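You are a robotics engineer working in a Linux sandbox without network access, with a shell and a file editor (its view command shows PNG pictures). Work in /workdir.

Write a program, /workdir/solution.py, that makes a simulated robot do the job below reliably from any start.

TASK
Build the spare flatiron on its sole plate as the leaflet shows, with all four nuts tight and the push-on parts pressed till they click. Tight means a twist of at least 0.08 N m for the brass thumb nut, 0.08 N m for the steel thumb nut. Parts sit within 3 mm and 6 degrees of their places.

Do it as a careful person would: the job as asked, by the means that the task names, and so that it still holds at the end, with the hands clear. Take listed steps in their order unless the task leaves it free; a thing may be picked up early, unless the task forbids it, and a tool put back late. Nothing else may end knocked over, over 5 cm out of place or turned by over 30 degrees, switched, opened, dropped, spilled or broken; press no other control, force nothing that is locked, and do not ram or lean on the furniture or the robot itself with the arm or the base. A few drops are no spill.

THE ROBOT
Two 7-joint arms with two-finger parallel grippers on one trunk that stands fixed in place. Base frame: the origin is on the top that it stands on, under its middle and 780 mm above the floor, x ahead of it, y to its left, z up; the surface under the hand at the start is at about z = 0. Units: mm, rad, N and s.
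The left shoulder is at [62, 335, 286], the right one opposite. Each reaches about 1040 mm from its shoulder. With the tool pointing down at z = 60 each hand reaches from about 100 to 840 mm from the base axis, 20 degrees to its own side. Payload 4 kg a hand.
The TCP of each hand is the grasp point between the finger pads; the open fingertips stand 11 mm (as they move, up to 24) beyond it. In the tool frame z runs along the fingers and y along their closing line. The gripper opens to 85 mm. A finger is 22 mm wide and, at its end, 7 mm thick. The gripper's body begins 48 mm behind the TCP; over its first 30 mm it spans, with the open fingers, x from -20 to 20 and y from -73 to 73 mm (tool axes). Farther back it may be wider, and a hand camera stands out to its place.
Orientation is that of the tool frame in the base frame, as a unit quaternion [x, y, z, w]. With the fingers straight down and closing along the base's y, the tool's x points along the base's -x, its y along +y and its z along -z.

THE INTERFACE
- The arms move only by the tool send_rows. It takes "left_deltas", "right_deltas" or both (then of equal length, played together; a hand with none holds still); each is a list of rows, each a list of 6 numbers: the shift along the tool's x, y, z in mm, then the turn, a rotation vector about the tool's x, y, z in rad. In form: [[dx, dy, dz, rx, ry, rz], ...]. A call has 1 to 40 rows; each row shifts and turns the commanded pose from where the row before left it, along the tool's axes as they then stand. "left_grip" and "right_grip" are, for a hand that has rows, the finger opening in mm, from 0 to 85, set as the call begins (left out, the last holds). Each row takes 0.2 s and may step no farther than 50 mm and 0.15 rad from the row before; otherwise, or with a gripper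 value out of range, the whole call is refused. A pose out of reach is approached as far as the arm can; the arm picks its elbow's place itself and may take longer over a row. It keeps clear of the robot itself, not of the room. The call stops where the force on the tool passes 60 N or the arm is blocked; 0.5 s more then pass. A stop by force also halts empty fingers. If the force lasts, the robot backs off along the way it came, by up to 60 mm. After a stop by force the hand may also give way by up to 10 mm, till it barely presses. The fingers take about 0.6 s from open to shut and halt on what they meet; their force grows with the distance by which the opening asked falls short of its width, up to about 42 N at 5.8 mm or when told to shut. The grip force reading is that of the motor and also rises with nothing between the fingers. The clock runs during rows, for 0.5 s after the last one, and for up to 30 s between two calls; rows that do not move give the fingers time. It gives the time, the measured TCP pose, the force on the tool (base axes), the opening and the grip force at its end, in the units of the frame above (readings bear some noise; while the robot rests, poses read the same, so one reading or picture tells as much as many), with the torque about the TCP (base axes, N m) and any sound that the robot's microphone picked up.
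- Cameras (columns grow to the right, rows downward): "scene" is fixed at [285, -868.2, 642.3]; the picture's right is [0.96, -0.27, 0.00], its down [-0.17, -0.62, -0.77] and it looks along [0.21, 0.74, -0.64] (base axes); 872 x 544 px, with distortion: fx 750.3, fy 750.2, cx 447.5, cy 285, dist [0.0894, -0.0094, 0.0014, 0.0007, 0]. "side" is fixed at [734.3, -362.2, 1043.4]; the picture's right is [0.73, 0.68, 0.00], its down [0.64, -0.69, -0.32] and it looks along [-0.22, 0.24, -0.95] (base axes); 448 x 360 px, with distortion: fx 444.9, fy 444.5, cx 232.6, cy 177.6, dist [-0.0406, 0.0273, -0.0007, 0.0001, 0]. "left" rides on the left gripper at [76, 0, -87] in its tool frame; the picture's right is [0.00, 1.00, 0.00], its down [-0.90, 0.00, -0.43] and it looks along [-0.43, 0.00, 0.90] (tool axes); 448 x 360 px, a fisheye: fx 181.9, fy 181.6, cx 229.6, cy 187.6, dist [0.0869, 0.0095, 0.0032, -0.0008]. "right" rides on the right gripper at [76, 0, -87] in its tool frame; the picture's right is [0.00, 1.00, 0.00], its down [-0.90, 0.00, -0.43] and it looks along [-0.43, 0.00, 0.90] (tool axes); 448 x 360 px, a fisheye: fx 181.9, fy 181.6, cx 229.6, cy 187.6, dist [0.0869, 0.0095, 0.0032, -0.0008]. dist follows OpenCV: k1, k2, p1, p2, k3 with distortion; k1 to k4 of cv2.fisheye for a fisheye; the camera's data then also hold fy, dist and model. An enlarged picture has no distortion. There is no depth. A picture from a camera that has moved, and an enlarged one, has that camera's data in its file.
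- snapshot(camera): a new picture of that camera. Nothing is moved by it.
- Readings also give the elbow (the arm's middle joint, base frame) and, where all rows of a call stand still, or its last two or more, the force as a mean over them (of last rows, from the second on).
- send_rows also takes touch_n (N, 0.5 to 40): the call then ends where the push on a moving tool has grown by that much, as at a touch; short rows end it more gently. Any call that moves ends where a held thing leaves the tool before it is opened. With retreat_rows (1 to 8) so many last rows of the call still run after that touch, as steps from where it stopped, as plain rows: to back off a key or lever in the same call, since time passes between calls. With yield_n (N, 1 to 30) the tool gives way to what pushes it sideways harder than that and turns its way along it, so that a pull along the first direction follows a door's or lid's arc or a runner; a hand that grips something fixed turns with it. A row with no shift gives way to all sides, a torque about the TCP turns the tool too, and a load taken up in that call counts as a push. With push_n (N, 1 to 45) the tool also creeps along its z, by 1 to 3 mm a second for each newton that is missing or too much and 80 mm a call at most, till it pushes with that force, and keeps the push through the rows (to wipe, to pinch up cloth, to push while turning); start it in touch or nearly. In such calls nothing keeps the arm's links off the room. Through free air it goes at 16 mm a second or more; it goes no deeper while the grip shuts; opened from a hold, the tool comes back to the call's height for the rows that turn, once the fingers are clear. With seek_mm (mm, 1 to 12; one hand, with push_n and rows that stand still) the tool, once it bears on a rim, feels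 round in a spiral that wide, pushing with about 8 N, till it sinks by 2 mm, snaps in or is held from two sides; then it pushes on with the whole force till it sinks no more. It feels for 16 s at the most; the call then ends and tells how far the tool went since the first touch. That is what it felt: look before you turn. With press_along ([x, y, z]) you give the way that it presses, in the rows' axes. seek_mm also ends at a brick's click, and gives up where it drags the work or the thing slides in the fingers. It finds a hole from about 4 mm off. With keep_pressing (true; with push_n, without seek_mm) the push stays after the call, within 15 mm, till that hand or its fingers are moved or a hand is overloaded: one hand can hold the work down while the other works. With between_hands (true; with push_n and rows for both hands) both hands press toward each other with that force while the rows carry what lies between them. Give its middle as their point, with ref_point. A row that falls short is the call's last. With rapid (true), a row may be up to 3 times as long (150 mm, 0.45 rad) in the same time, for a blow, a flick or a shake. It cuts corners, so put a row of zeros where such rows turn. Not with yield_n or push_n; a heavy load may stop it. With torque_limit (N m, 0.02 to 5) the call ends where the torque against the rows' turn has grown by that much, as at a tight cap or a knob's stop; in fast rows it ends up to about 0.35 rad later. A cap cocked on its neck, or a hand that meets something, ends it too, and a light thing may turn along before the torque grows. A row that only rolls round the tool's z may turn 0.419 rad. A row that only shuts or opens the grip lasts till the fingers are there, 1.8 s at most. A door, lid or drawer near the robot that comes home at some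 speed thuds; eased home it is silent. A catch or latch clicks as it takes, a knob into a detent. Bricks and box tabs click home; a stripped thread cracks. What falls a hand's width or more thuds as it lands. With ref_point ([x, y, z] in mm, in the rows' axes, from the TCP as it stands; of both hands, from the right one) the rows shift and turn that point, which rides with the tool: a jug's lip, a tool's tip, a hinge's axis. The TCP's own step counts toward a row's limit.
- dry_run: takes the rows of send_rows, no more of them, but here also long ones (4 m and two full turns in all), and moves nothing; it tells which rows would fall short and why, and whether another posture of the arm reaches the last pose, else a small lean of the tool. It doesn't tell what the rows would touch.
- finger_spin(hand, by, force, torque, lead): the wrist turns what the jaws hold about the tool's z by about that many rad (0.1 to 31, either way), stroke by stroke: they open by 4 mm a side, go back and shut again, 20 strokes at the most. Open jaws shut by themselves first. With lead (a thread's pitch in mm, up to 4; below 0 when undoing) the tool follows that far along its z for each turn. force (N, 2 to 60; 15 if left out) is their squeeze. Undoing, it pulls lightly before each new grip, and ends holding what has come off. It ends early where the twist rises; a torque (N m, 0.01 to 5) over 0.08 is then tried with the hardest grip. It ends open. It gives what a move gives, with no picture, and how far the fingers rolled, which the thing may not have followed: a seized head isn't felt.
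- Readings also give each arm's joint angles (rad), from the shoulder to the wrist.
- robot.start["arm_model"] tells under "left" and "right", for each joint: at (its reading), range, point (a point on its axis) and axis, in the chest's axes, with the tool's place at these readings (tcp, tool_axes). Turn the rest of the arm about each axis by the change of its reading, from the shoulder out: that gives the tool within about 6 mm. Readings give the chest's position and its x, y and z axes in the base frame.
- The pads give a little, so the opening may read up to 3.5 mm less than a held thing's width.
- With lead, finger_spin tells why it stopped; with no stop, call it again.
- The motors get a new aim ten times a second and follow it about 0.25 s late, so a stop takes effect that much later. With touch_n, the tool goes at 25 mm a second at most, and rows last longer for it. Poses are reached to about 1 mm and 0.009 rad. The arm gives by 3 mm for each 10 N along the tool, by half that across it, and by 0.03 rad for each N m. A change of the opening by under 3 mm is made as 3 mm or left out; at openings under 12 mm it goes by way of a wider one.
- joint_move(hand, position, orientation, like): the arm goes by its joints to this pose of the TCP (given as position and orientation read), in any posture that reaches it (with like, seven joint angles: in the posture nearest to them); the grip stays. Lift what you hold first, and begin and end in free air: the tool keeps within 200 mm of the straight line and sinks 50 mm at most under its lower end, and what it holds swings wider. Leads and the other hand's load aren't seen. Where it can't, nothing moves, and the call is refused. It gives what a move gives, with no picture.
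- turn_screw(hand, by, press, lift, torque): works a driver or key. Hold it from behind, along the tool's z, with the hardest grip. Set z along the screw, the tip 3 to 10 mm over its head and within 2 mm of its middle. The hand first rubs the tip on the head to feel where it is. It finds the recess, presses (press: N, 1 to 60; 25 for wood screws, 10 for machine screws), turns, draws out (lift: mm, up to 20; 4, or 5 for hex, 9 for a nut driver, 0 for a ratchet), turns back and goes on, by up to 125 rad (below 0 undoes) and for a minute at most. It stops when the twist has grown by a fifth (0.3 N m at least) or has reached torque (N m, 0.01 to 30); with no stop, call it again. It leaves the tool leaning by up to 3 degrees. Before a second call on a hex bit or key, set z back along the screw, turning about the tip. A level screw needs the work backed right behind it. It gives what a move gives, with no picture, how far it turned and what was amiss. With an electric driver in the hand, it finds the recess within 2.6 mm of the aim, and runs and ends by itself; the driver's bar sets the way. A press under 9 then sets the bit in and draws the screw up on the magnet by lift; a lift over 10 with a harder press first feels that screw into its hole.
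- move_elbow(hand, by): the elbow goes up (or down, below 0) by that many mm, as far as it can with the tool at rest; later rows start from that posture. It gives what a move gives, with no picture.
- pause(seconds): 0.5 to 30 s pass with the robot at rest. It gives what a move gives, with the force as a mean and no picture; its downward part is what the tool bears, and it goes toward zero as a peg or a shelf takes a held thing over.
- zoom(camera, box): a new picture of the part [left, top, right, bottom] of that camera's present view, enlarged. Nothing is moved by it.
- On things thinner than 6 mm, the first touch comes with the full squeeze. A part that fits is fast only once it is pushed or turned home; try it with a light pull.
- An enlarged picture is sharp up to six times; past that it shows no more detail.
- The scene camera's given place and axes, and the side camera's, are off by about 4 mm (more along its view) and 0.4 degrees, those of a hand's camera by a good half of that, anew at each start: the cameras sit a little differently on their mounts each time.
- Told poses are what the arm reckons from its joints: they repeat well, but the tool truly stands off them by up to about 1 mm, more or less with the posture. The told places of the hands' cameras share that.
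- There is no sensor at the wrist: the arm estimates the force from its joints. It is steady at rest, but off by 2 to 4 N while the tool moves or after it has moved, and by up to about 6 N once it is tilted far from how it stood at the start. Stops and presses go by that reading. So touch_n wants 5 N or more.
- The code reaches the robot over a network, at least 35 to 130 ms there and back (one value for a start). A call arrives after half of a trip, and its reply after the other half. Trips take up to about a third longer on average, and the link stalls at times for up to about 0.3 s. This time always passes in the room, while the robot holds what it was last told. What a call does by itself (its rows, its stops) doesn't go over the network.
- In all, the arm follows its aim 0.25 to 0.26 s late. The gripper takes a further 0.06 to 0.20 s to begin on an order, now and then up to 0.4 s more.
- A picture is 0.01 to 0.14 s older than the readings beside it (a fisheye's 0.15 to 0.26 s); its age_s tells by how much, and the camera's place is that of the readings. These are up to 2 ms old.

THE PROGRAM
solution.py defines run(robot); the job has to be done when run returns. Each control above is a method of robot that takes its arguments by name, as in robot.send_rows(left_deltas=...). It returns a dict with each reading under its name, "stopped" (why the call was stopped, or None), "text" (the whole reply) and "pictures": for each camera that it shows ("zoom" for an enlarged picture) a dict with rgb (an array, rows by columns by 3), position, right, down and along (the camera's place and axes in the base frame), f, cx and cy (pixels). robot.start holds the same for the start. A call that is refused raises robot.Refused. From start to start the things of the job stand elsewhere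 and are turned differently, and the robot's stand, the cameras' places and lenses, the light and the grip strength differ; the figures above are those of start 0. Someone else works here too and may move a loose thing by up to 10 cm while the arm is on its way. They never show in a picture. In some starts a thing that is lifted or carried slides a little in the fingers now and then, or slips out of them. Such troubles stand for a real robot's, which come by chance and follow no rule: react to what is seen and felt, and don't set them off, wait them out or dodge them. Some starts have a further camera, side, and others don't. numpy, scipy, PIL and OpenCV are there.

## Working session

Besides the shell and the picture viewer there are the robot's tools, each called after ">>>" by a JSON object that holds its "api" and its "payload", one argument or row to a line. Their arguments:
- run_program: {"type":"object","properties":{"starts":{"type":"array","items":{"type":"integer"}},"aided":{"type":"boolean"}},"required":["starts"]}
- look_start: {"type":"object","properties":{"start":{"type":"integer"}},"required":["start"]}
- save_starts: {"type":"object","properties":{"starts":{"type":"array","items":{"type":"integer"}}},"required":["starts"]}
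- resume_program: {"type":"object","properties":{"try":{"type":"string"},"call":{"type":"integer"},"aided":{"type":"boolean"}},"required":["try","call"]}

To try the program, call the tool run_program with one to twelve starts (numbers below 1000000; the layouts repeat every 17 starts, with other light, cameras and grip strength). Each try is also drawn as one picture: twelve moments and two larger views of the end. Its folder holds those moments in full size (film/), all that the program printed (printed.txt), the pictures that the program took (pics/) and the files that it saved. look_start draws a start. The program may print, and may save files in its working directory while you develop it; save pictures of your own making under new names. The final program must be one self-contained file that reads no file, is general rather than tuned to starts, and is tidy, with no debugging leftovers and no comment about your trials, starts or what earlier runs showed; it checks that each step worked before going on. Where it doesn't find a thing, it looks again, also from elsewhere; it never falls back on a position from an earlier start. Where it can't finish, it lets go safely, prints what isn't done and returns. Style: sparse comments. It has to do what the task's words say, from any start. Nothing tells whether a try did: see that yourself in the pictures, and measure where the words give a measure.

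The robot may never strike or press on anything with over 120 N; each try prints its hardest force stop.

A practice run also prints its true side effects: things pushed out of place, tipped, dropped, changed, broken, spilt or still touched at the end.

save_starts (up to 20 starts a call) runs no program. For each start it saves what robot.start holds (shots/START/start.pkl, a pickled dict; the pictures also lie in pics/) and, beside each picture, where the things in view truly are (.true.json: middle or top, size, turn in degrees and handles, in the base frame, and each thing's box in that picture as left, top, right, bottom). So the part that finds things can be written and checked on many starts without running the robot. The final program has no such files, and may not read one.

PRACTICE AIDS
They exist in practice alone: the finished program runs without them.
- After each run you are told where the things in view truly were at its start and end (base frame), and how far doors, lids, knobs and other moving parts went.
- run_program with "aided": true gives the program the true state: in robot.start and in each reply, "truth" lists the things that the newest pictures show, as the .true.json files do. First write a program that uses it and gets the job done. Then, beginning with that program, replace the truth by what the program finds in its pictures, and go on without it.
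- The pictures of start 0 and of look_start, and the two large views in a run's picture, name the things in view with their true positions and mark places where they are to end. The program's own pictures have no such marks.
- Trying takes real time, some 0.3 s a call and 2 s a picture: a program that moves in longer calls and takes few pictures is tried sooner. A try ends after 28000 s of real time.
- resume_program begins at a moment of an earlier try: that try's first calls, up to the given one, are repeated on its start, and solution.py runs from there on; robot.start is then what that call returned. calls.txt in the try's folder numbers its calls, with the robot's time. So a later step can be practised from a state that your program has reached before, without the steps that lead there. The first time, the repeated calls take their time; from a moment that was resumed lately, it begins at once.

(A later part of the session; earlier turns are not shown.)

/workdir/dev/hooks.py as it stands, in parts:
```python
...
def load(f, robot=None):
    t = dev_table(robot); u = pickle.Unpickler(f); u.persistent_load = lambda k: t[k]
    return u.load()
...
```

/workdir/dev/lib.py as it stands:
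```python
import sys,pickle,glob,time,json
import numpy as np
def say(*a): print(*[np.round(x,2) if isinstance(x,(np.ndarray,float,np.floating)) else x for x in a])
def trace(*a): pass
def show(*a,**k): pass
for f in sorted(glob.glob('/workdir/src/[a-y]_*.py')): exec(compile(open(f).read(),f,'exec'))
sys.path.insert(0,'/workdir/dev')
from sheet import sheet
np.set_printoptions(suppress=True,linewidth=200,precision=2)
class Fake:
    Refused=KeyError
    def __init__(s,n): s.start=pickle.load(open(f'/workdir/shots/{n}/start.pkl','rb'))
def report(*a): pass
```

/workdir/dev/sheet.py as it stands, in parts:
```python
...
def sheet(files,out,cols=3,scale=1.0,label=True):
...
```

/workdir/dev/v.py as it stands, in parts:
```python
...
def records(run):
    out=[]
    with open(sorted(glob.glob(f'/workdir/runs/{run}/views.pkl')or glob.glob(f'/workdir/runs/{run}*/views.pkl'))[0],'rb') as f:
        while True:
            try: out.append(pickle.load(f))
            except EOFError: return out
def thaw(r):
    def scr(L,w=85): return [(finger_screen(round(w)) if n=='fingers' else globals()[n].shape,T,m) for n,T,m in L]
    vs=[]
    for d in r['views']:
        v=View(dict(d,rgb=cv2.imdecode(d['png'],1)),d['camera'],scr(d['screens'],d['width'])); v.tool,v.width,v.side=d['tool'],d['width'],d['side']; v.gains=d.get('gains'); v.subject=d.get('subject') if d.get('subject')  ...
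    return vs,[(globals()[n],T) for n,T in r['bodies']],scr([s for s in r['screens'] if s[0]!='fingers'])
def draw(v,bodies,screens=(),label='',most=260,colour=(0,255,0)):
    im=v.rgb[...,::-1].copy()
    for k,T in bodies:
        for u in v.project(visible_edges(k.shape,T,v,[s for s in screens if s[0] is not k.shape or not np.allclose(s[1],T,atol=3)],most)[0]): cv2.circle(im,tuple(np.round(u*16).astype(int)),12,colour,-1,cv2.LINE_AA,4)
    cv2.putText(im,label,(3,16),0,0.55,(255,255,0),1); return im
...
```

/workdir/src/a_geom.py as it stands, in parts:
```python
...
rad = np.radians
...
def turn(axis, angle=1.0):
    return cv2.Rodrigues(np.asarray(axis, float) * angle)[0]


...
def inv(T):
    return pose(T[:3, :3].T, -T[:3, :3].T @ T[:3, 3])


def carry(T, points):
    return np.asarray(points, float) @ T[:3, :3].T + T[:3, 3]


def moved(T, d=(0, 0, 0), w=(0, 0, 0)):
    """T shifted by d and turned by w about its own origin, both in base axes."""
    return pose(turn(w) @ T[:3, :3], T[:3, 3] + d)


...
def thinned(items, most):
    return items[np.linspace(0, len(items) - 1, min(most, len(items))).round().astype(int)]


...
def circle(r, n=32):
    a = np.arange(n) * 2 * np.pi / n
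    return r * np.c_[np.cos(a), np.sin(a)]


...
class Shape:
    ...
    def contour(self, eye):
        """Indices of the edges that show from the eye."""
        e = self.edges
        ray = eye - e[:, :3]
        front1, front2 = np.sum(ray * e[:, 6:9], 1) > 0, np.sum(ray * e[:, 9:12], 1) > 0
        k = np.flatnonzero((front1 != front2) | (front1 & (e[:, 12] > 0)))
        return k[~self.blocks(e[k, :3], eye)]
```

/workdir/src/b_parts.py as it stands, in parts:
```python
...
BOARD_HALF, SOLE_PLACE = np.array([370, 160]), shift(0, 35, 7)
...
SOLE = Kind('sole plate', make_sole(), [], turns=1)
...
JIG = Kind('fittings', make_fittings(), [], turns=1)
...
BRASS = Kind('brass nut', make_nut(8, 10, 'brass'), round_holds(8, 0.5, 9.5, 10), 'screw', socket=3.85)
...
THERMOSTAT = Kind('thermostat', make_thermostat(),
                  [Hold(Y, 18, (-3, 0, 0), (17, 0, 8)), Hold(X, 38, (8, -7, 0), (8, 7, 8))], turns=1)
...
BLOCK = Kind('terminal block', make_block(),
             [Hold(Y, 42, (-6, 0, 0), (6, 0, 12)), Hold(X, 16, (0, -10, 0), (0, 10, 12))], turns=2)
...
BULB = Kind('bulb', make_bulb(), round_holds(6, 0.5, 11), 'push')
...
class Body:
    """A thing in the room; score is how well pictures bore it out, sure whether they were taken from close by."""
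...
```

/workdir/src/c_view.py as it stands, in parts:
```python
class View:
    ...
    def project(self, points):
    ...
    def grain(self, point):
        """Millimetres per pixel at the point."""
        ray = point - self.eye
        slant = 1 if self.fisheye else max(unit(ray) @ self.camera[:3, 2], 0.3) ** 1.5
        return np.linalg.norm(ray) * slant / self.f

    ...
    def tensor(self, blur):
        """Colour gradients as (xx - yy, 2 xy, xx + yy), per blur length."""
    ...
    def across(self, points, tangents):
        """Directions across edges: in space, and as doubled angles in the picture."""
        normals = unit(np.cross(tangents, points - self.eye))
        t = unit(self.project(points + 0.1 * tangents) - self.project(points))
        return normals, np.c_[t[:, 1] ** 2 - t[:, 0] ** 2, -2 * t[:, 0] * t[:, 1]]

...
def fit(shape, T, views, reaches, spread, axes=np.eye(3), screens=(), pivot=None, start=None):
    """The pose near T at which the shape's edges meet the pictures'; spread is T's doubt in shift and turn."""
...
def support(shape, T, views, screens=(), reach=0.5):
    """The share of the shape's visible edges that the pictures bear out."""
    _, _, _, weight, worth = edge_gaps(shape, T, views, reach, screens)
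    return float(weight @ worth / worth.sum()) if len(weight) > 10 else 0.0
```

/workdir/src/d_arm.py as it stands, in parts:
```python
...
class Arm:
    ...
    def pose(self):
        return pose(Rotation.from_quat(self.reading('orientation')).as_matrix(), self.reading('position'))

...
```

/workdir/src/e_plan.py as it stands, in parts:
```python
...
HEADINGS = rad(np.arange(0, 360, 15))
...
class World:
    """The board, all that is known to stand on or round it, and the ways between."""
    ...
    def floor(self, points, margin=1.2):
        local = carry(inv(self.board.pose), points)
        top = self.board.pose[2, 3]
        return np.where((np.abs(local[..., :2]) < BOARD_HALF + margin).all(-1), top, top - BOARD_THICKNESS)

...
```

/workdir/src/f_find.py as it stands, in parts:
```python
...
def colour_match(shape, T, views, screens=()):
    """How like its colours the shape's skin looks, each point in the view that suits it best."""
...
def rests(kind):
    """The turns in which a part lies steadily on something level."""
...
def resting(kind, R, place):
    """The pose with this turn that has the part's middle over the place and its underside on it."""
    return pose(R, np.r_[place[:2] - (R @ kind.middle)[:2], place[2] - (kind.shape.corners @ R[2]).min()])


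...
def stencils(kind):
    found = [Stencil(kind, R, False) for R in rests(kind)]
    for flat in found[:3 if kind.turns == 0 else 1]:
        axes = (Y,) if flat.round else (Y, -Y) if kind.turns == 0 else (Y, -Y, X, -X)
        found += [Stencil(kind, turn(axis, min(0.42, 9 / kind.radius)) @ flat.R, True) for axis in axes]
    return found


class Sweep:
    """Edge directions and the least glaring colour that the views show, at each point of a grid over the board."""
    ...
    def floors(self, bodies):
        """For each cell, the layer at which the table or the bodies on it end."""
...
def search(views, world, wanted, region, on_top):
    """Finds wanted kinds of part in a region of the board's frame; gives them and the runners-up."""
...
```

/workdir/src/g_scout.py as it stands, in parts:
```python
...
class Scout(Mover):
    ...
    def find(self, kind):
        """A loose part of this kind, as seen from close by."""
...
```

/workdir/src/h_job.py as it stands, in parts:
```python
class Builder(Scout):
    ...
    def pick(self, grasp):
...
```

```bash
cd /workdir
python3 - <<'EOF'
import re
for s,(a,b) in [(0,(178,265)),(0,(865,962)),(4,(170,270)),(2,(170,250))]:
    out=[]
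    for l in open(f'/workdir/runs/020_start{s}/trace.txt'):
        n=int(l.split()[0])
        if a<n<=b and 'send_rows' in l:
            m=re.search(r"_grip': ([\d.]+)",l); w=re.search(r"\] ([\d.]+) \[",l)
            if m and float(m.group(1))<15: out.append(w.group(1)+('H' if float(m.group(1))==0 else ''))
    print(s,' '.join(out))
EOF
sed -n '182,192p' runs/020_start0/trace.txt | cut -c1-200
```

```text
0 15.7 14.8 16.0 14.8 16.0 14.8 16.0 14.8 16.0 14.8 16.0 14.8 16.0 14.8 16.0 14.8 16.0 14.8 16.0 14.8H 14.8 16.0 15.7 15.7 15.7 15.7 16.0H
0 16.5 16.8 16.0 16.8 15.7 16.8 15.7 16.8 15.7 16.8 15.7 16.8 15.7 16.8 16.5 16.0 16.5 16.0H 16.8 16.8 16.8 16.8 15.7H
4 14.8 16.0 14.8 16.0 14.8 16.0 14.8 16.0 14.8 16.0 14.8 16.0 14.8 16.0 14.8 16.0 14.8 16.0 14.8 16.0 16.0 16.0 16.0 16.0 15.6H 15.6 15.6 15.6 15.6 15.6 15.6 15.6H
2 14.7 16.0 15.1 16.0 15.1 16.0 14.7 16.0 14.7 16.0 14.7 16.0 14.7 16.0 14.7 16.0 14.7 16.0 14.7 16.0 16.0 16.0 16.0 15.5H
182 314.0 real 475 cpu 54 send_rows {'right_deltas': '9 rows', 'right_grip': 13.0} -> None [443.5, -32.4, 53.2] [-0.2, 0.0, -0.4] 14.8 [0.922, 0.75, 0.421, 1.716, -0.419, 0.764, 0.105] [239.1, -103.0,
183 316.7 real 478 cpu 54 send_rows {'right_deltas': '9 rows', 'right_grip': 24.0} -> None [442.4, -32.0, 54.0] [-1.3, 0.5, -2.1] 24.4 [0.543, 0.735, -0.183, 1.703, 0.19, 0.716, 1.573] [303.9, -189.0,
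184 319.6 real 489 cpu 54 send_rows {'right_deltas': '9 rows', 'right_grip': 13.0} -> None [443.3, -32.7, 53.9] [0.8, 2.1, 0.9] 16.0 [0.906, 0.747, 0.389, 1.71, -0.38, 0.761, 0.065] [241.9, -107.0, 59
185 322.3 real 492 cpu 54 send_rows {'right_deltas': '9 rows', 'right_grip': 24.0} -> None [443.2, -33.1, 54.1] [-1.4, 0.1, -0.5] 24.1 [0.511, 0.74, -0.227, 1.7, 0.232, 0.724, 1.541] [309.0, -195.8, 5
186 325.1 real 504 cpu 54 send_rows {'right_deltas': '9 rows', 'right_grip': 13.0} -> None [442.9, -32.9, 53.6] [0.7, 2.2, 0.0] 14.8 [0.866, 0.738, 0.332, 1.714, -0.337, 0.745, 0.03] [249.1, -117.0, 5
187 327.8 real 508 cpu 54 send_rows {'right_deltas': '9 rows', 'right_grip': 24.0} -> None [442.9, -32.2, 54.0] [-0.8, 1.2, 0.4] 24.1 [0.524, 0.742, -0.213, 1.695, 0.218, 0.73, 1.55] [308.1, -193.1, 5
188 330.9 real 520 cpu 54 send_rows {'right_deltas': '9 rows', 'right_grip': 13.0} -> None [443.3, -32.5, 53.1] [-0.2, 0.3, -1.5] 16.0 [0.869, 0.74, 0.333, 1.714, -0.333, 0.744, 0.021] [248.8, -115.8,
189 333.6 real 524 cpu 54 send_rows {'right_deltas': '9 rows', 'right_grip': 24.0} -> None [442.9, -32.5, 53.7] [0.5, 0.2, -0.2] 24.1 [0.483, 0.749, -0.279, 1.696, 0.29, 0.735, 1.489] [315.0, -202.0, 
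190 337.0 real 539 cpu 54 send_rows {'right_deltas': '9 rows', 'right_grip': 13.0} -> None [443.3, -32.5, 53.3] [1.0, 0.1, -0.7] 14.8 [0.822, 0.735, 0.258, 1.703, -0.255, 0.742, -0.042] [256.9, -125.9
191 339.8 real 543 cpu 54 send_rows {'right_deltas': '9 rows', 'right_grip': 24.0} -> None [442.7, -32.7, 53.3] [-0.6, 0.2, 0.0] 24.4 [0.48, 0.75, -0.279, 1.696, 0.284, 0.735, 1.491] [316.1, -202.9, 5
192 342.8 real 557 cpu 54 send_rows {'right_deltas': '9 rows', 'right_grip': 13.0} -> None [443.2, -32.6, 53.3] [0.6, -0.5, -0.4] 16.0 [0.833, 0.737, 0.276, 1.705, -0.276, 0.742, -0.026] [255.1, -124.
```

```bash
cd /workdir && grep -vE "  end |nut truth|press " runs/020_start5/log.txt | cut -c1-175 | awk '/===== block/,/===== deck/' | sed 's/| leads.*//' | awk '/views #/{printf " %s\n",$4; next} {printf "\n%s",$0}' | grep -v '^$' | head -110
```

```text
[515 965s] ===== block real 1879 cpu 97
[523 991s] review 2  terminal_block:59/t15  #43
[528 998s] measure terminal block [0.02 0.12 0.16] [-0.5  -0.42 -0.29] 0.68 14.54 #44
[528 998s] plan False right w 16 tool [-0.63  0.1  -0.77] sink -1.19 goal [ 0.    0.64  0.77 -0.    0.77 -0.64]
[531 1002s] grip 16.0 47.3 [-2.   1.3 -1.4] [0.41 0.14 0.11]
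[535 1013s]   held [ 0.04 -0.01  0.36] [-0.08 -0.05  0.03] 0.76 16.0
[535 1013s]   held [-1.26 -0.1   2.68] [-0.08  1.5   0.13] 0.78 16.0 #45
[537 1016s] put down [0.25 0.31 1.24] [-1.8  0.1  1.3]
[547 1032s] review 2   #46
[555 1062s] review 2  terminal_block:39/t97!FAR387  #47
[561 1086s] measure terminal block [ 0.87 -3.61  2.2 ] [-24.38 -14.9   -2.66] 0.4 125.29 #48
[561 1086s] plan False right w 42 tool [ 0.15 -0.15 -0.98] sink 6.2 goal [-0.46  0.8   0.4  -0.2   0.34 -0.92]
[564 1090s] grip 0.0 37.6 [-3.2  0.1  1.5] [ 0.27 -0.25 -0.94]
[566 1092s] TROUBLE block the fingers did not close on the part
[576 1119s] review 2  steel_nut:62/t0 bulb:48/t16!FAR423 terminal_block:39/t90!FAR386  #49
[583 1149s] review 2  terminal_block:37/t162!FAR379  #50
[590 1172s] review 2   #51
[598 1209s] review 2  terminal_block:35/t90!FAR373  #52
[605 1234s] review 2  terminal_block:39/t83!FAR389  #53
[611 1259s] measure terminal block [ 2.97 -0.34 10.78] [5.74 4.78 0.08] 0.27 90.0 #54
[611 1259s] TROUBLE block the part is not where it was
[621 1299s] review 2  steel_nut:55/t0 fuse:50/t0 terminal_block:46/t96!FAR461  #55
[628 1329s] review 2  steel_nut:38/t75!FAR171 terminal_block:37/t166!FAR428  #56
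[635 1352s] review 2  terminal_block:45/t171!FAR413  #57
[640 1362s] measure terminal block [ 1.65 -1.64 -6.2 ] [-19.23 -24.45   1.18] 0.28 140.62 #58
[640 1362s] TROUBLE block the part is not where it was
[649 1385s] review 2  terminal_block:48/t86!FAR516 fuse:43/t0  #59
[657 1416s] review 2  terminal_block:38/t142!FAR525  #60
[663 1431s] measure terminal block [2.42 1.73 0.58] [  4.34   7.51 -15.42] 0.29 144.5 #61
[663 1431s] TROUBLE block the part is not where it was
[673 1462s] review 2  terminal_block:48/t136!FAR535 steel_nut:47/t90!FAR127  #62
[680 1488s] review 2  terminal_block:44/t137!FAR527  #63
[686 1510s] measure terminal block [3.05 2.91 6.62] [-4.79  2.96  1.81] 0.36 142.78 #64
[686 1510s] plan False right w 42 tool [-0.49 -0.61 -0.63] sink 4.87 goal [-0.5  -0.87 -0.03  0.02  0.03 -1.  ]
[689 1515s] grip 0.0 36.7 [-1.1  0.7 -2.8] [-0.29  0.03  0.76]
[691 1517s] TROUBLE block the fingers did not close on the part
[701 1555s] review 2  terminal_block:43/t100!FAR518 knob:41/t87!FAR537 steel_nut:35/t90!FAR331  #65
[708 1582s] review 2   #66
[716 1621s] review 2  terminal_block:40/t83!FAR524  #67
[722 1632s] measure terminal block [-0.66  5.16  4.85] [ 4.02  5.96 -4.83] 0.3 84.8 #68
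[722 1632s] TROUBLE block the part is not where it was
[733 1672s] review 2  terminal_block:50/t91!FAR530  #69
[740 1699s] review 2  steel_nut:40/t103!FAR341 terminal_block:38/t167!FAR530  #70
[750 1725s] measure terminal block [-1.8   2.6   1.68] [6.9  2.   1.84] 0.26 161.58 #71
[750 1725s] TROUBLE block the part is not where it was
[760 1742s] review 2  terminal_block:51/t90!FAR523 steel_nut:38/t90!FAR284  #72
[768 1766s] review 2  terminal_block:44/t84!FAR528 steel_nut:34/t106!FAR342  #73
[774 1783s] measure terminal block [ 1.52 -3.89  0.25] [-1.76 -9.96  0.31] 0.34 90.0 #74
[774 1783s] plan False left w 42 tool [-0.38 -0.39 -0.84] sink -1.76 goal [ 0.    0.84 -0.54 -0.   -0.54 -0.84]
[777 1789s] grip 0.0 37.1 [ 1.9 -1.2  1.2] [-0.19  0.26 -0.87]
[779 1791s] TROUBLE block the fingers did not close on the part
[789 1811s] review 2  terminal_block:53/t90!FAR541 steel_nut:37/t98!FAR342  #75
[797 1835s] review 2  terminal_block:38/t82!FAR546  #76
[797 1835s] TROUBLE block there is no way to grasp it
[808 1862s] review 2  terminal_block:45/t132!FAR530  #77
[816 1902s] review 2  terminal_block:35/t138!FAR529  #78
[823 1924s] review 2  terminal_block:34/t138!FAR529  #79
[830 1947s] review 2   #80
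[837 1969s] review 2   #81
[845 1995s] review 2  terminal_block:33/t144!FAR412  #82
[952 2228s] survey [502.22 -48.85   8.01] 45.1 0.71 0.46 [1.01 1.   1.02]
[952 2228s] review 30  deck:67/t0 handle:58/t91 cover:56/t0 lamp_cap:57/t90 steel_nut:54/t0 knob:53/t180 steel_nut:53/t0 terminal_block:52/t2 fuse:41/t0 cord_sleeve:37/t95 | l #83
[959 2270s] review 2  terminal_block:69/t0  #84
[966 2285s] measure terminal block [-0.38 -0.18 -0.44] [ 0.   -0.    0.11] 0.68 0.0 #85
[966 2285s] plan True right w 42 tool [ 0. -0. -1.] sink -2.5 goal [ 0.72  0.7  -0.   -0.   -0.   -1.  ]
[969 2290s] grip 42.0 46.6 [-1.8  1.3 -0.9] [ 0.62 -0.11  0.11]
[974 2296s] pins [ 0.67 -0.09  0.7 ] [-0.    0.    0.11] 0.84 2 #86
[976 2298s]   held [-0.25  0.01 -0.01] [ 0.01  0.55 -0.01] 0.76 42.0
[976 2298s]   held [-0.32  0.01  0.1 ] [ 0.02  0.71 -0.02] 0.76 42.0 #87
[978 2300s] touch [ 0.03 -0.14 -0.59] [-2.2  1.   0.1]
[985 2306s] inspect [0.53 0.39 0.07] [ 1.63 -1.24 -0.12] 0.7 #88
[985 2306s] ===== fuse real 3406 cpu 289
[993 2335s] review 2  fuse:59/t0  #89
[999 2357s] measure fuse [-0.01  0.25 -0.2 ] [ 0. -0. -0.] 0.64 0.0 #90
[999 2357s] plan True right w 12 tool [ 0.  0. -1.] sink -1.0 goal [ 0.87  0.49 -0.   -0.   -0.   -1.  ]
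[1002 2361s] grip 12.0 46.8 [-1.8  0.3 -0.6] [-0.1   0.22  0.3 ]
[1007 2368s] pins [0.21 0.2  0.4 ] [ 0. -0. -0.] 0.79 2 #91
[1009 2370s]   held [-0.98  0.03 -0.43] [-0.01 -0.33 -0.  ] 0.75 11.5
[1009 2370s]   held [-2.46  0.04  1.36] [ 0.02 10.06 -0.  ] 0.67 11.5 #92
[1011 2372s] touch [-0.99 -0.41  3.41] [-3.4 -0.2 -0.9]
[1014 2377s]    reply send_rows {'right_deltas': '7 rows'} |  | heard: snap
[1022 2384s] inspect [0.09 0.08 1.62] [-0.18  0.24  0.1 ] 0.89 #93
[1022 2384s] ===== cover real 3524 cpu 292
[1033 2399s] measure cover [ 1.15  0.47 -0.47] [ 0.    0.   -0.28] 0.67 0.0 #94
[1033 2399s] plan True left w 58 tool [-0.  0. -1.] sink -32.0 goal [-0.72 -0.7   0.   -0.   -0.   -1.  ]
[1036 2403s] grip 58.0 46.5 [ 1.7 -1.7 -0.1] [-0.2   0.25 -0.5 ]
[1038 2405s]    reply send_rows {'left_deltas': '18 rows'} | stopped in row 6 (left hand): the held thing left the tool; the commanded pose is now the  | 
[1038 2405s] TROUBLE cover the part left the fingers
[1048 2424s] review 2  cover:71/t0 steel_nut:33/t90!FAR237  #95
[1056 2445s] measure cover [-0.33 -1.41 -0.95] [-0.   -0.   -0.19] 0.67 0.0 #96
[1056 2445s] plan True left w 58 tool [ 0. -0. -1.] sink -32.0 goal [ 0.72  0.7  -0.   -0.   -0.   -1.  ]
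[1059 2450s] grip 58.0 46.6 [ 0.6 -0.7  1.5] [0.1  0.63 0.06]
[1061 2452s]    reply send_rows {'left_deltas': '17 rows'} | stopped in row 6 (left hand): the held thing left the tool; the commanded pose is now the  | 
[1061 2452s] TROUBLE cover the part left the fingers
[1071 2469s] review 2  cover:68/t0 bulb:58/t7!FAR4  #97
[1078 2484s] measure cover [ 0.04 -0.82 -1.17] [ 0.   -0.   -0.27] 0.69 0.0 #98
[1078 2484s] plan True left w 58 tool [ 0.  0. -1.] sink -32.0 goal [ 0.72  0.7  -0.   -0.   -0.   -1.  ]
[1081 2489s] grip 58.0 46.2 [ 0.1 -0.2  2.3] [0.46 0.06 0.12]
[1088 2496s] pins [-0.18  0.38 -0.39] [-0.    0.    0.12] 0.78 4 #99
[1091 2499s]   held [ 0.19 -0.12  0.15] [-0.18  0.2   0.25] 0.65 58.0
[1091 2499s]   held [ 0.2  -0.11  0.16] [-0.18  0.21  0.25] 0.64 58.0 #100
[1093 2504s] touch [ 0.95 -0.3  -2.02] [ 0.3 -1.1  3.3]
[1102 2510s] inspect [ 0.33 -0.4   0.09] [ 0.5  -0.23 -0.12] 0.68 #101
[1102 2510s] ===== deck real 3704 cpu 314
```

```bash
cd /workdir && cat > dev/mv.py <<'EOF'
"""mv.py cols scale RUN:rec,rec RUN:rec ... -> pics/s.png"""
import sys
args=sys.argv[1:]; sys.argv=['x']
exec(open('/workdir/dev/v.py').read())
ims=[]
for a in args[2:]:
    run,recs=a.split(':'); R=records(run if '_' in run else f'020_start{run}')
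    for i in map(int,recs.split(',')):
        vs,b,s=thaw(R[i]); ims+=[draw(v,b,s,f"{run.split('start')[-1]}#{i} {R[i]['tag']}") for v in vs]
sheet(ims,'/workdir/pics/s.png',int(args[0]),float(args[1])); print(len(ims))
EOF
rm -f pics/s.png; python3 dev/mv.py 6 0.55 14:53,54 5:46,47,53,57,60,72,70
```

```text
18
```

View /workdir/pics/s.png

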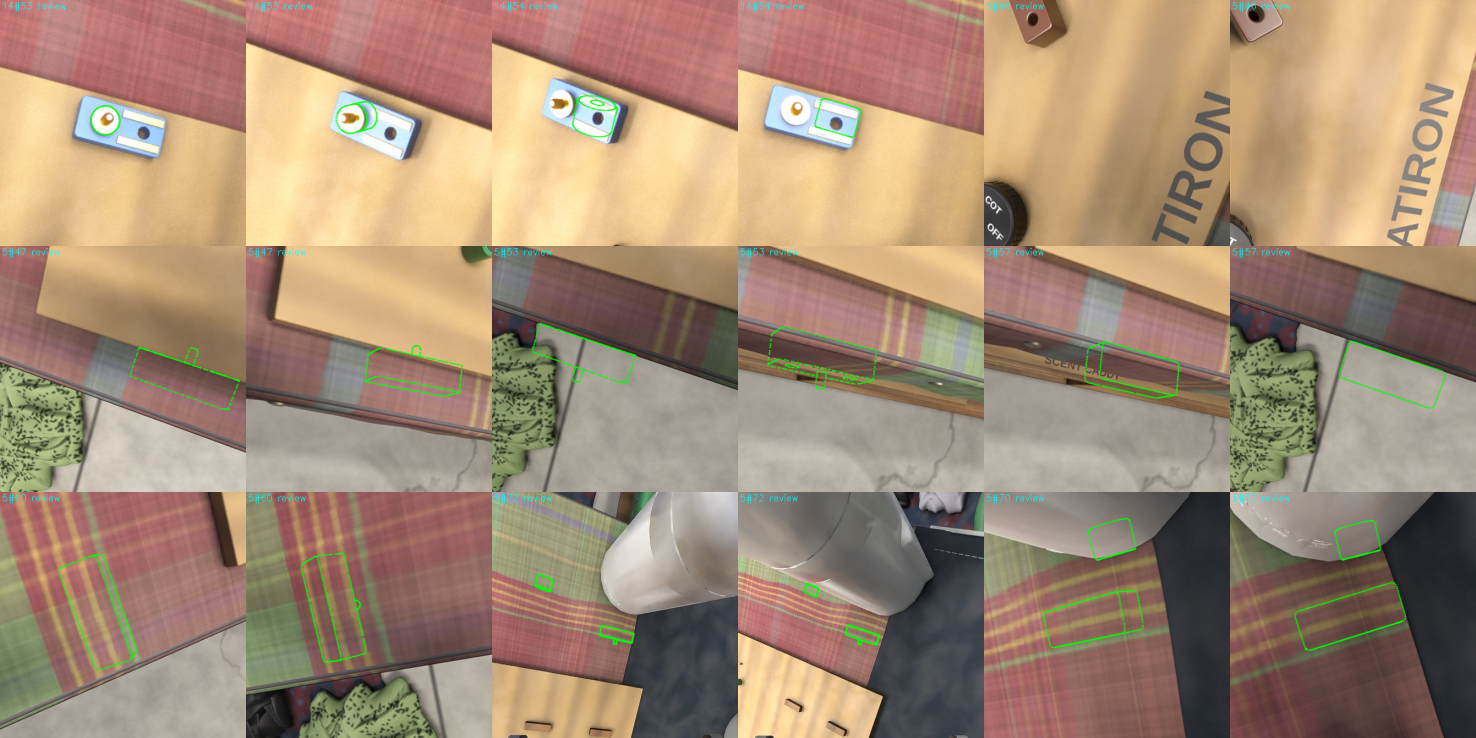

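```bash
cd /workdir && cat dev/data.py dev/t_find.py; ls runs/020_start0 | head -30; du -sh runs/020_start0/views.pkl; python3 - <<'EOF'
import json,glob
t=json.load(open('/workdir/shots/14/pics/000_scene.true.json')); print(type(t)); 
for x in (t if isinstance(t,list) else t['things'])[:20]: print(x)
EOF
grep -h "review" runs/020_start*/log.txt | grep -c "review 2"; nproc
```

```text
exec(open('/workdir/dev/v.py').read()); exec(open('/workdir/dev/truth.py').read())
STARTS=(0,2,4,5,6,7,8,10,11,13,14,15)
def survey_data(n):
    V=[v for r in records(f'018_start{n}/../018_start{n}') for v in thaw(r)[0]]
    B0=pickle.load(open(f'/workdir/runs/018_start{n}/truth.pkl','rb'))[1]@shift(0,-7.5,0)
    return V,fit(BOARD.shape,B0,V,(4,3,2,1,1),[3,3,.3,1e-4,1e-4,.01])
exec(open('/workdir/dev/data.py').read())
ALL=[s.kind for s in LEAFLET.values()]
res={}
for n in map(int,sys.argv[1:]):
    V,B=survey_data(n); g=balance(V,B)
    for v in V: v.gains=g
    t=time.time(); search.options=[]; tr=shot_truth(n)
    known=[Body(JIG,B),Body(SOLE,B@SOLE_PLACE)]
    W=World([],B); W.bodies=known; F,leads=search(V,W,ALL,np.array([[-440,-225],[440,180]]),False); line=f' leads {len(leads)}'
    for k in dict.fromkeys(ALL):
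        tk=[x for x in tr if true_kind(x) is k]; tc=np.array([x['centre'] for x in tk]).reshape(-1,3)
        mine=[b for b in F if b.kind is k]; line+=' '+k.name.split()[-1][:4]
        for b in mine:
            d=np.linalg.norm(tc-b.middle,axis=1) if len(tc) else None
            line+=f' {b.score*100:.0f}'+('' if d is None else f'!FAR{d.min():.0f}' if d.min()>3 else f'!T{np.degrees(b.tilt):.0f}/{tk[d.argmin()]["tilt"]}' if abs(np.degrees(b.tilt)-tk[d.argmin()]['tilt'])>7 else '')
        if len(mine)<ALL.count(k): line+=' !MISSING'
        r=[s for s,b in search.options if b.kind is k and all(np.linalg.norm(b.middle-m.middle)>k.radius for m in mine)]
        line+=f'({max(r+[0])*100:.0f})'
    print(n,f'{time.time()-t:.0f}s',line,flush=True)
    pickle.dump([(k,b.pose) for b in F for k,o in globals().items() if o is b.kind and k.isupper()],open(f'/tmp/found{n}.pkl','wb'))
calls.txt
film
film.png
log.txt
pics
printed.txt
solution.py
state_0018_element.pkl
state_0111_plate.pkl
state_0142_left_brass_nut.pkl
state_0265_right_brass_nut.pkl
state_0495_spacer.pkl
state_0551_thermostat.pkl
state_0627_spindle.pkl
state_0688_block.pkl
state_0724_fuse.pkl
state_0764_cover.pkl
state_0799_deck.pkl
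state_0830_front_steel_nut.pkl
state_0962_rear_steel_nut.pkl
state_1051_knob.pkl
state_1102_handle.pkl
state_1201_bulb.pkl
state_1418_sleeve.pkl
state_1506_cap.pkl
state_1579_end.pkl
trace.txt
views.pkl
90M	runs/020_start0/views.pkl
<class 'dict'>
{'name': 'beige heating element', 'centre': [244.0, -152.0, 18.0], 'size': [133.0, 56.0, 4.0], 'yaw': 45.0, 'tilt': 0, 'foot_top_z': [16.0, 20.0], 'box': [131, 326, 237, 385]}
{'name': 'black pressure plate', 'centre': [304.0, -212.0, 20.0], 'size': [133.0, 56.0, 7.0], 'yaw': 45.0, 'tilt': 0, 'foot_top_z': [16.0, 23.0], 'box': [162, 351, 272, 417]}
{'name': 'white ceramic spacer', 'centre': [225.0, -289.0, 13.0], 'size': [14.0, 14.0, 8.0], 'yaw': -121.0, 'tilt': 0, 'foot_top_z': [9.0, 17.0], 'box': [129, 420, 144, 434]}
{'name': 'blue thermostat', 'centre': [267.0, -318.0, 18.0], 'size': [38.0, 18.0, 18.0], 'yaw': 133.0, 'tilt': 0, 'foot_top_z': [9.0, 27.0], 'box': [150, 431, 181, 460]}
{'name': 'brown terminal block', 'centre': [494.0, -132.0, 19.0], 'size': [16.0, 42.0, 19.0], 'yaw': -48.0, 'tilt': 0, 'foot_top_z': [9.0, 28.0], 'box': [363, 331, 394, 355]}
{'name': 'shiny iron cover', 'centre': [618.0, 200.0, 29.0], 'size': [197.0, 86.0, 40.0], 'yaw': 45.0, 'tilt': 0, 'foot_top_z': [9.0, 49.0], 'box': [410, 193, 507, 257]}
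{'name': 'red iron deck', 'centre': [677.0, 125.0, 21.0], 'size': [168.0, 58.0, 9.0], 'yaw': 45.0, 'tilt': 0, 'foot_top_z': [16.0, 25.0], 'box': [457, 223, 542, 272]}
{'name': 'brass thumb nut', 'centre': [302.0, -383.0, 7.0], 'size': [16.0, 16.0, 10.0], 'yaw': 132.0, 'tilt': 90, 'foot_top_z': [-3.0, 18.0], 'box': [171, 485, 188, 503]}
{'name': 'brass thumb nut', 'centre': [535.0, -270.0, 5.0], 'size': [16.0, 16.0, 10.0], 'yaw': 108.0, 'tilt': 0, 'foot_top_z': [0.0, 10.0], 'box': [396, 412, 411, 428]}
{'name': 'yellow spindle', 'centre': [367.0, -118.0, 15.0], 'size': [12.0, 12.0, 30.0], 'yaw': -168.0, 'tilt': 90, 'foot_top_z': [8.0, 22.0], 'box': [283, 330, 292, 347]}
{'name': 'green thermal fuse', 'centre': [583.0, -220.0, 7.0], 'size': [12.0, 12.0, 14.0], 'yaw': -22.0, 'tilt': 0, 'foot_top_z': [0.0, 14.0], 'box': [439, 384, 449, 398]}
{'name': 'steel thumb nut', 'centre': [444.0, -317.0, 15.0], 'size': [17.0, 17.0, 12.0], 'yaw': 39.0, 'tilt': 0, 'foot_top_z': [9.0, 21.0], 'box': [313, 434, 330, 452]}
{'name': 'steel thumb nut', 'centre': [760.0, -39.0, 6.0], 'size': [17.0, 17.0, 12.0], 'yaw': 111.0, 'tilt': 0, 'foot_top_z': [0.0, 12.0], 'box': [561, 303, 573, 317]}
{'name': 'black temperature knob', 'centre': [421.0, -199.0, 15.0], 'size': [36.0, 36.0, 12.0], 'yaw': 2.0, 'tilt': 0, 'foot_top_z': [9.0, 21.0], 'box': [303, 364, 333, 388]}
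{'name': 'red iron handle', 'centre': [742.0, 71.0, 47.0], 'size': [148.0, 27.0, 76.0], 'yaw': 45.0, 'tilt': 0, 'foot_top_z': [9.0, 85.0], 'box': [514, 215, 584, 287]}
{'name': 'small pilot bulb', 'centre': [555.0, -99.0, 15.0], 'size': [12.0, 12.0, 17.0], 'yaw': 4.0, 'tilt': 88, 'foot_top_z': [7.0, 23.0], 'box': [421, 323, 430, 334]}
254
2
```

```bash
cd /workdir && export OMP_NUM_THREADS=1 OPENBLAS_NUM_THREADS=1 && cat > /tmp/d1.py <<'EOF'
exec(open('/workdir/dev/data.py').read())
R=records('020_start14'); B=pose(turn(Z,rad(45.12)),[501.93,-49.55,8.47])
for i in (23,25,19):
    V=thaw(R[i])[0]; p=V[0].subject; W=World([],B); W.bodies=[Body(JIG,B),Body(SOLE,B@SOLE_PLACE)]
    m=carry(inv(B),p)[:2]; t=time.time()
    sw=Sweep(V,B,(*(m-45),-9),(*(m+45),45),1.5); fl=sw.floors([W.board]+W.bodies)
    print(i,'sweep',time.time()-t,p)
    print([ (round(s.R[2,2],2),s.leaning) for s in stencils(BRASS)])
    for T in sw.find(BRASS,fl,True):
        b=Body(BRASS,fit(BRASS.shape,T,V,(3,3,2,1.5,1,1),[3,3,2,.2,.2,.2])); print('  cand',carry(T,BRASS.middle)-p,T[:3,2],'->',b.middle-p,b.pose[:3,2],round(support(b.shape,b.pose,V,(),.8),2),round(colour_match(b.shape,b.pose,V),2))
    best=[];t=time.time()
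    for a in HEADINGS[:12]:
        T=resting(BRASS,turn(Z,a)@turn(X,np.pi/2),np.r_[p[:2],W.floor(p)]); b=Body(BRASS,fit(BRASS.shape,T,V,(6,4,3,2,1.5,1,1),[3,3,1,.01,.01,.2]))
        best.append((round(support(b.shape,b.pose,V,(),.8),2),round(colour_match(b.shape,b.pose,V),2),b.middle-p,b.pose[:3,2]))
    print('  best',max(best,key=lambda b:b[0]),time.time()-t)
EOF
python3 /tmp/d1.py
```

```text
23 sweep 0.0578920841217041 [608.88 -15.68  13.47]
[(np.float64(-1.0), False), (np.float64(1.0), False), (np.float64(0.0), False), (np.float64(-0.91), True), (np.float64(0.91), True), (np.float64(-0.41), True), (np.float64(0.41), True)]
  cand [-1.86  3.18  3.1 ] [ 0. -1.  0.] -> [-1.33  3.23  1.46] [ 0.08 -1.   -0.01] 0.3 0.56
  cand [-2.44  3.73 -0.  ] [ 0.  0. -1.] -> [-2.39  3.86  0.94] [-0.09  0.01 -1.  ] 0.3 0.65
  cand [-2.68  3.49 -0.  ] [0. 0. 1.] -> [-3.3   2.49 -1.64] [-0.11  0.06  0.99] 0.34 0.74
  cand [-1.84 -7.43  3.1 ] [ 0. -1.  0.] -> [ 0.37 -7.82  4.  ] [ 0.03 -1.    0.09] 0.21 0.63
  cand [ -3.14 -18.83   3.1 ] [1. 0. 0.] -> [ -2.38 -17.01   6.18] [1.   0.01 0.04] 0.1 0.53
  best (0.8, 0.68, array([-1.87,  0.11,  3.46]), array([ 1.  , -0.01, -0.  ])) 0.2862083911895752
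25 sweep 0.05440688133239746 [605.58 -13.16  11.79]
[(np.float64(-1.0), False), (np.float64(1.0), False), (np.float64(0.0), False), (np.float64(-0.91), True), (np.float64(0.91), True), (np.float64(-0.41), True), (np.float64(0.41), True)]
  cand [ 2.39 -1.06  4.78] [ 0. -1.  0.] -> [ 1.71 -1.23  2.96] [-0.08 -0.99  0.06] 0.39 0.63
  cand [1.56 1.38 1.68] [0. 0. 1.] -> [ 0.87 -0.53  2.38] [0.13 0.29 0.95] 0.32 0.64
  cand [1.81 1.62 1.68] [ 0.  0. -1.] -> [ 0.68 -0.07  2.88] [-0.16 -0.31 -0.94] 0.32 0.64
  cand [  2.42 -11.66   4.78] [ 0. -1.  0.] -> [  1.75 -10.62   3.5 ] [-0.05 -1.   -0.01] 0.22 0.62
  cand [17.69  6.7   4.78] [-0.38  0.92  0.  ] -> [15.48  6.36  5.08] [-0.37  0.93  0.02] 0.1 0.61
  best (0.78, 0.67, array([ 2.09, -2.75,  4.95]), array([ 1.  , -0.01,  0.  ])) 0.2864978313446045
19 sweep 0.051618337631225586 [ 303.24 -384.54    4.18]
[(np.float64(-1.0), False), (np.float64(1.0), False), (np.float64(0.0), False), (np.float64(-0.91), True), (np.float64(0.91), True), (np.float64(-0.41), True), (np.float64(0.41), True)]
  cand [-0.6   1.98  4.44] [ 0.59 -0.7  -0.41] -> [0.05 2.11 4.69] [ 0.63 -0.57 -0.54] 0.4 0.53
  cand [0.45 0.18 7.44] [ 0.59 -0.7   0.41] -> [0.1  1.   6.58] [ 0.62 -0.75  0.21] 0.37 0.59
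  cand [-0.51  1.62  3.39] [-0.71  0.71  0.  ] -> [-0.65  1.48  2.2 ] [-0.83  0.55  0.  ] 0.35 0.58
  cand [-0.74  1.22  5.88] [-0.19  0.36 -0.91] -> [-0.59  1.21  4.51] [-0.09  0.48 -0.87] 0.36 0.62
  cand [-0.74  1.22  5.88] [ 0.19 -0.36  0.91] -> [-0.82  1.15  4.18] [ 0.14 -0.47  0.87] 0.4 0.62
  cand [-0.56  1.37  0.29] [0. 0. 1.] -> [-0.64  0.94  0.77] [0.12 0.08 0.99] 0.41 0.65
  cand [-0.31  1.62  0.29] [ 0.  0. -1.] -> [-0.84  0.8   1.13] [-0.14 -0.09 -0.99] 0.42 0.63
  cand [ 1.47 -0.97  2.88] [ 0.15 -0.38 -0.91] -> [-0.38 -0.15  0.77] [-0.08 -0.25 -0.96] 0.4 0.56
  cand [ 1.47 -0.97  5.88] [-0.15  0.38  0.91] -> [-0.58 -0.86  4.21] [0.21 0.52 0.83] 0.37 0.57
  cand [-5.09  7.13  4.44] [-0.47  0.78 -0.41] -> [-5.52  6.61  7.32] [-0.48  0.78 -0.4 ] 0.22 0.46
  best (0.67, 0.7, array([-0.4 ,  1.35,  2.85]), array([ 0.75,  0.66, -0.  ])) 0.28357625007629395
```

```bash
cd /workdir && export OMP_NUM_THREADS=1 OPENBLAS_NUM_THREADS=1 && cp -r src old/src_run020 && cat > dev/match.py <<'EOF'
def turned_over(kind, place, views, heights):
    """The few poses, of all in which such a part can rest near the place, whose edges best meet the pictures'."""
    step, span = 1.3, 4 + 0.5 * kind.radius
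    shifts = np.array([(x, y, z - heights[0]) for x in np.arange(-span, span, step) for y in np.arange(-span, span, step)
                       for z in heights if np.hypot(x, y) < span])
    found = []
    for R in rests(kind):
        n = 1 if kind.turns == 0 and abs(R[2, 2]) > 0.99 else int(2.2 * kind.radius)
        for yaw in np.arange(n) * 2 * np.pi / n:
            T, score = resting(kind, turn(Z, yaw) @ R, np.r_[place[:2], heights[0]]), 0
            for view in views:
                e = kind.shape.edges[thinned(kind.shape.contour(carry(inv(T), view.eye)), 48)]
                points = carry(T, e[:, :3])
                double = view.across(points, e[:, 3:6] @ T[:3, :3].T)[1]
                uv = view.project(points) + (view.project(place + shifts) - view.project(place))[:, None]
                t = view.pick(view.tensor(0.6 / view.grain(place)), uv)
                score += np.mean(np.maximum(np.sum(t[..., :2] * double, -1), 0) / (t[..., 2] + 0.04 ** 2), 1)
            found.append((score.max(), moved(T, shifts[score.argmax()])))
    return [T for _, T in sorted(found, key=lambda f: -f[0])[:8]]
EOF
cat > /tmp/d2.py <<'EOF'
exec(open('/workdir/dev/data.py').read()); exec(open('/workdir/dev/match.py').read())
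B=pose(turn(Z,rad(45.12)),[501.93,-49.55,8.47]); W=World([],B)
for run,i,kind in ((14,23,BRASS),(14,25,BRASS),(14,19,BRASS),(14,53,THERMOSTAT),(5,145,BULB),(5,43,BLOCK),(5,47,BLOCK),(5,60,BLOCK)):
    V=thaw(records(f'020_start{run}')[i])[0]; p=V[0].subject if i!=145 else thaw(records(f'020_start{run}')[i])[1][0][1][:3,3]; t=time.time()
    hs=sorted({float(W.floor(p+d)) for d in np.c_[circle(kind.radius,8),np.zeros(8)]}); hs+=[np.mean(hs)]*(len(hs)-1)
    Ts=turned_over(kind,p,V,hs); t1=time.time()-t
    line=''
    for T in Ts:
        lean=min(.2,4/kind.radius)
        b=Body(kind,fit(kind.shape,T,V,(3,2,1.5,1,1),[3,3,2,lean,lean,.2])); line+=f' {support(b.shape,b.pose,V,(),.8):.2f}/{colour_match(b.shape,b.pose,V):.2f}/t{np.degrees(b.tilt):.0f}'
    print(run,i,kind.name,f'{t1:.2f} {time.time()-t:.2f}',line)
EOF
python3 /tmp/d2.py
```

```text
14 23 brass nut 0.06 0.21  0.76/0.71/t89 0.77/0.70/t91 0.40/0.71/t7 0.37/0.70/t169 0.77/0.72/t89 0.48/0.64/t92 0.30/0.66/t93 0.35/0.71/t88
14 25 brass nut 0.04 0.18  0.74/0.66/t92 0.75/0.66/t89 0.41/0.67/t4 0.40/0.70/t176 0.75/0.66/t89 0.37/0.69/t90 0.74/0.66/t92 0.75/0.66/t89
14 19 brass nut 0.07 0.22  0.70/0.72/t89 0.67/0.73/t91 0.67/0.73/t91 0.70/0.72/t89 0.44/0.62/t169 0.42/0.63/t8 0.40/0.54/t90 0.37/0.56/t89
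14 53 thermostat 1.62 1.88  0.56/0.36/t163 0.80/0.28/t0 0.68/0.33/t176 0.64/0.34/t164 0.59/0.32/t164 0.57/0.35/t158 0.46/0.40/t120 0.49/0.33/t126
5 145 bulb 0.07 0.21  0.58/0.66/t88 0.56/0.89/t0 0.57/0.66/t88 0.54/0.32/t95 0.53/0.32/t95 0.51/0.66/t91 0.44/0.28/t90 0.47/0.34/t91
5 43 terminal block 3.74 3.95  0.81/0.49/t165 0.81/0.49/t165 0.81/0.51/t15 0.81/0.51/t15 0.80/0.49/t165 0.49/0.47/t7 0.80/0.49/t165 0.54/0.49/t86
5 47 terminal block 3.60 3.78  0.40/0.53/t99 0.25/0.56/t92 0.30/0.50/t88 0.31/0.59/t91 0.37/0.54/t90 0.37/0.56/t159 0.37/0.56/t159 0.30/0.51/t162
5 60 terminal block 1.41 1.59  0.45/0.64/t132 0.40/0.72/t163 0.43/0.65/t164 0.44/0.71/t132 0.45/0.64/t132 0.42/0.65/t165 0.43/0.65/t164 0.44/0.71/t132
```

```bash
cd /workdir && for s in 0 4 10; do grep -E "views #.* (pick|held) (bulb|cord)" runs/020_start$s/log.txt | awk -v s=$s '{printf "%s:%s %s %s | ", s,$4,$5,$6}'; echo; done
```

```text
0:#121 pick bulb | 0:#123 held bulb | 0:#126 pick bulb | 0:#128 held bulb | 0:#132 pick bulb | 0:#134 held bulb | 0:#137 pick cord | 0:#140 pick cord | 0:#141 held cord | 0:#143 pick cord | 0:#145 held cord | 
4:#102 pick bulb | 4:#104 held bulb | 4:#108 pick cord | 4:#110 held cord | 
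10:#100 pick bulb | 10:#102 held bulb | 10:#109 pick cord | 10:#110 held cord | 10:#112 pick cord | 10:#114 held cord | 
```

```bash
cd /workdir && rm -f pics/s.png; python3 dev/mv.py 5 0.7 0:121,123 4:102 0:137,141,145 4:108,110 10:100,109
```

```text
16
```

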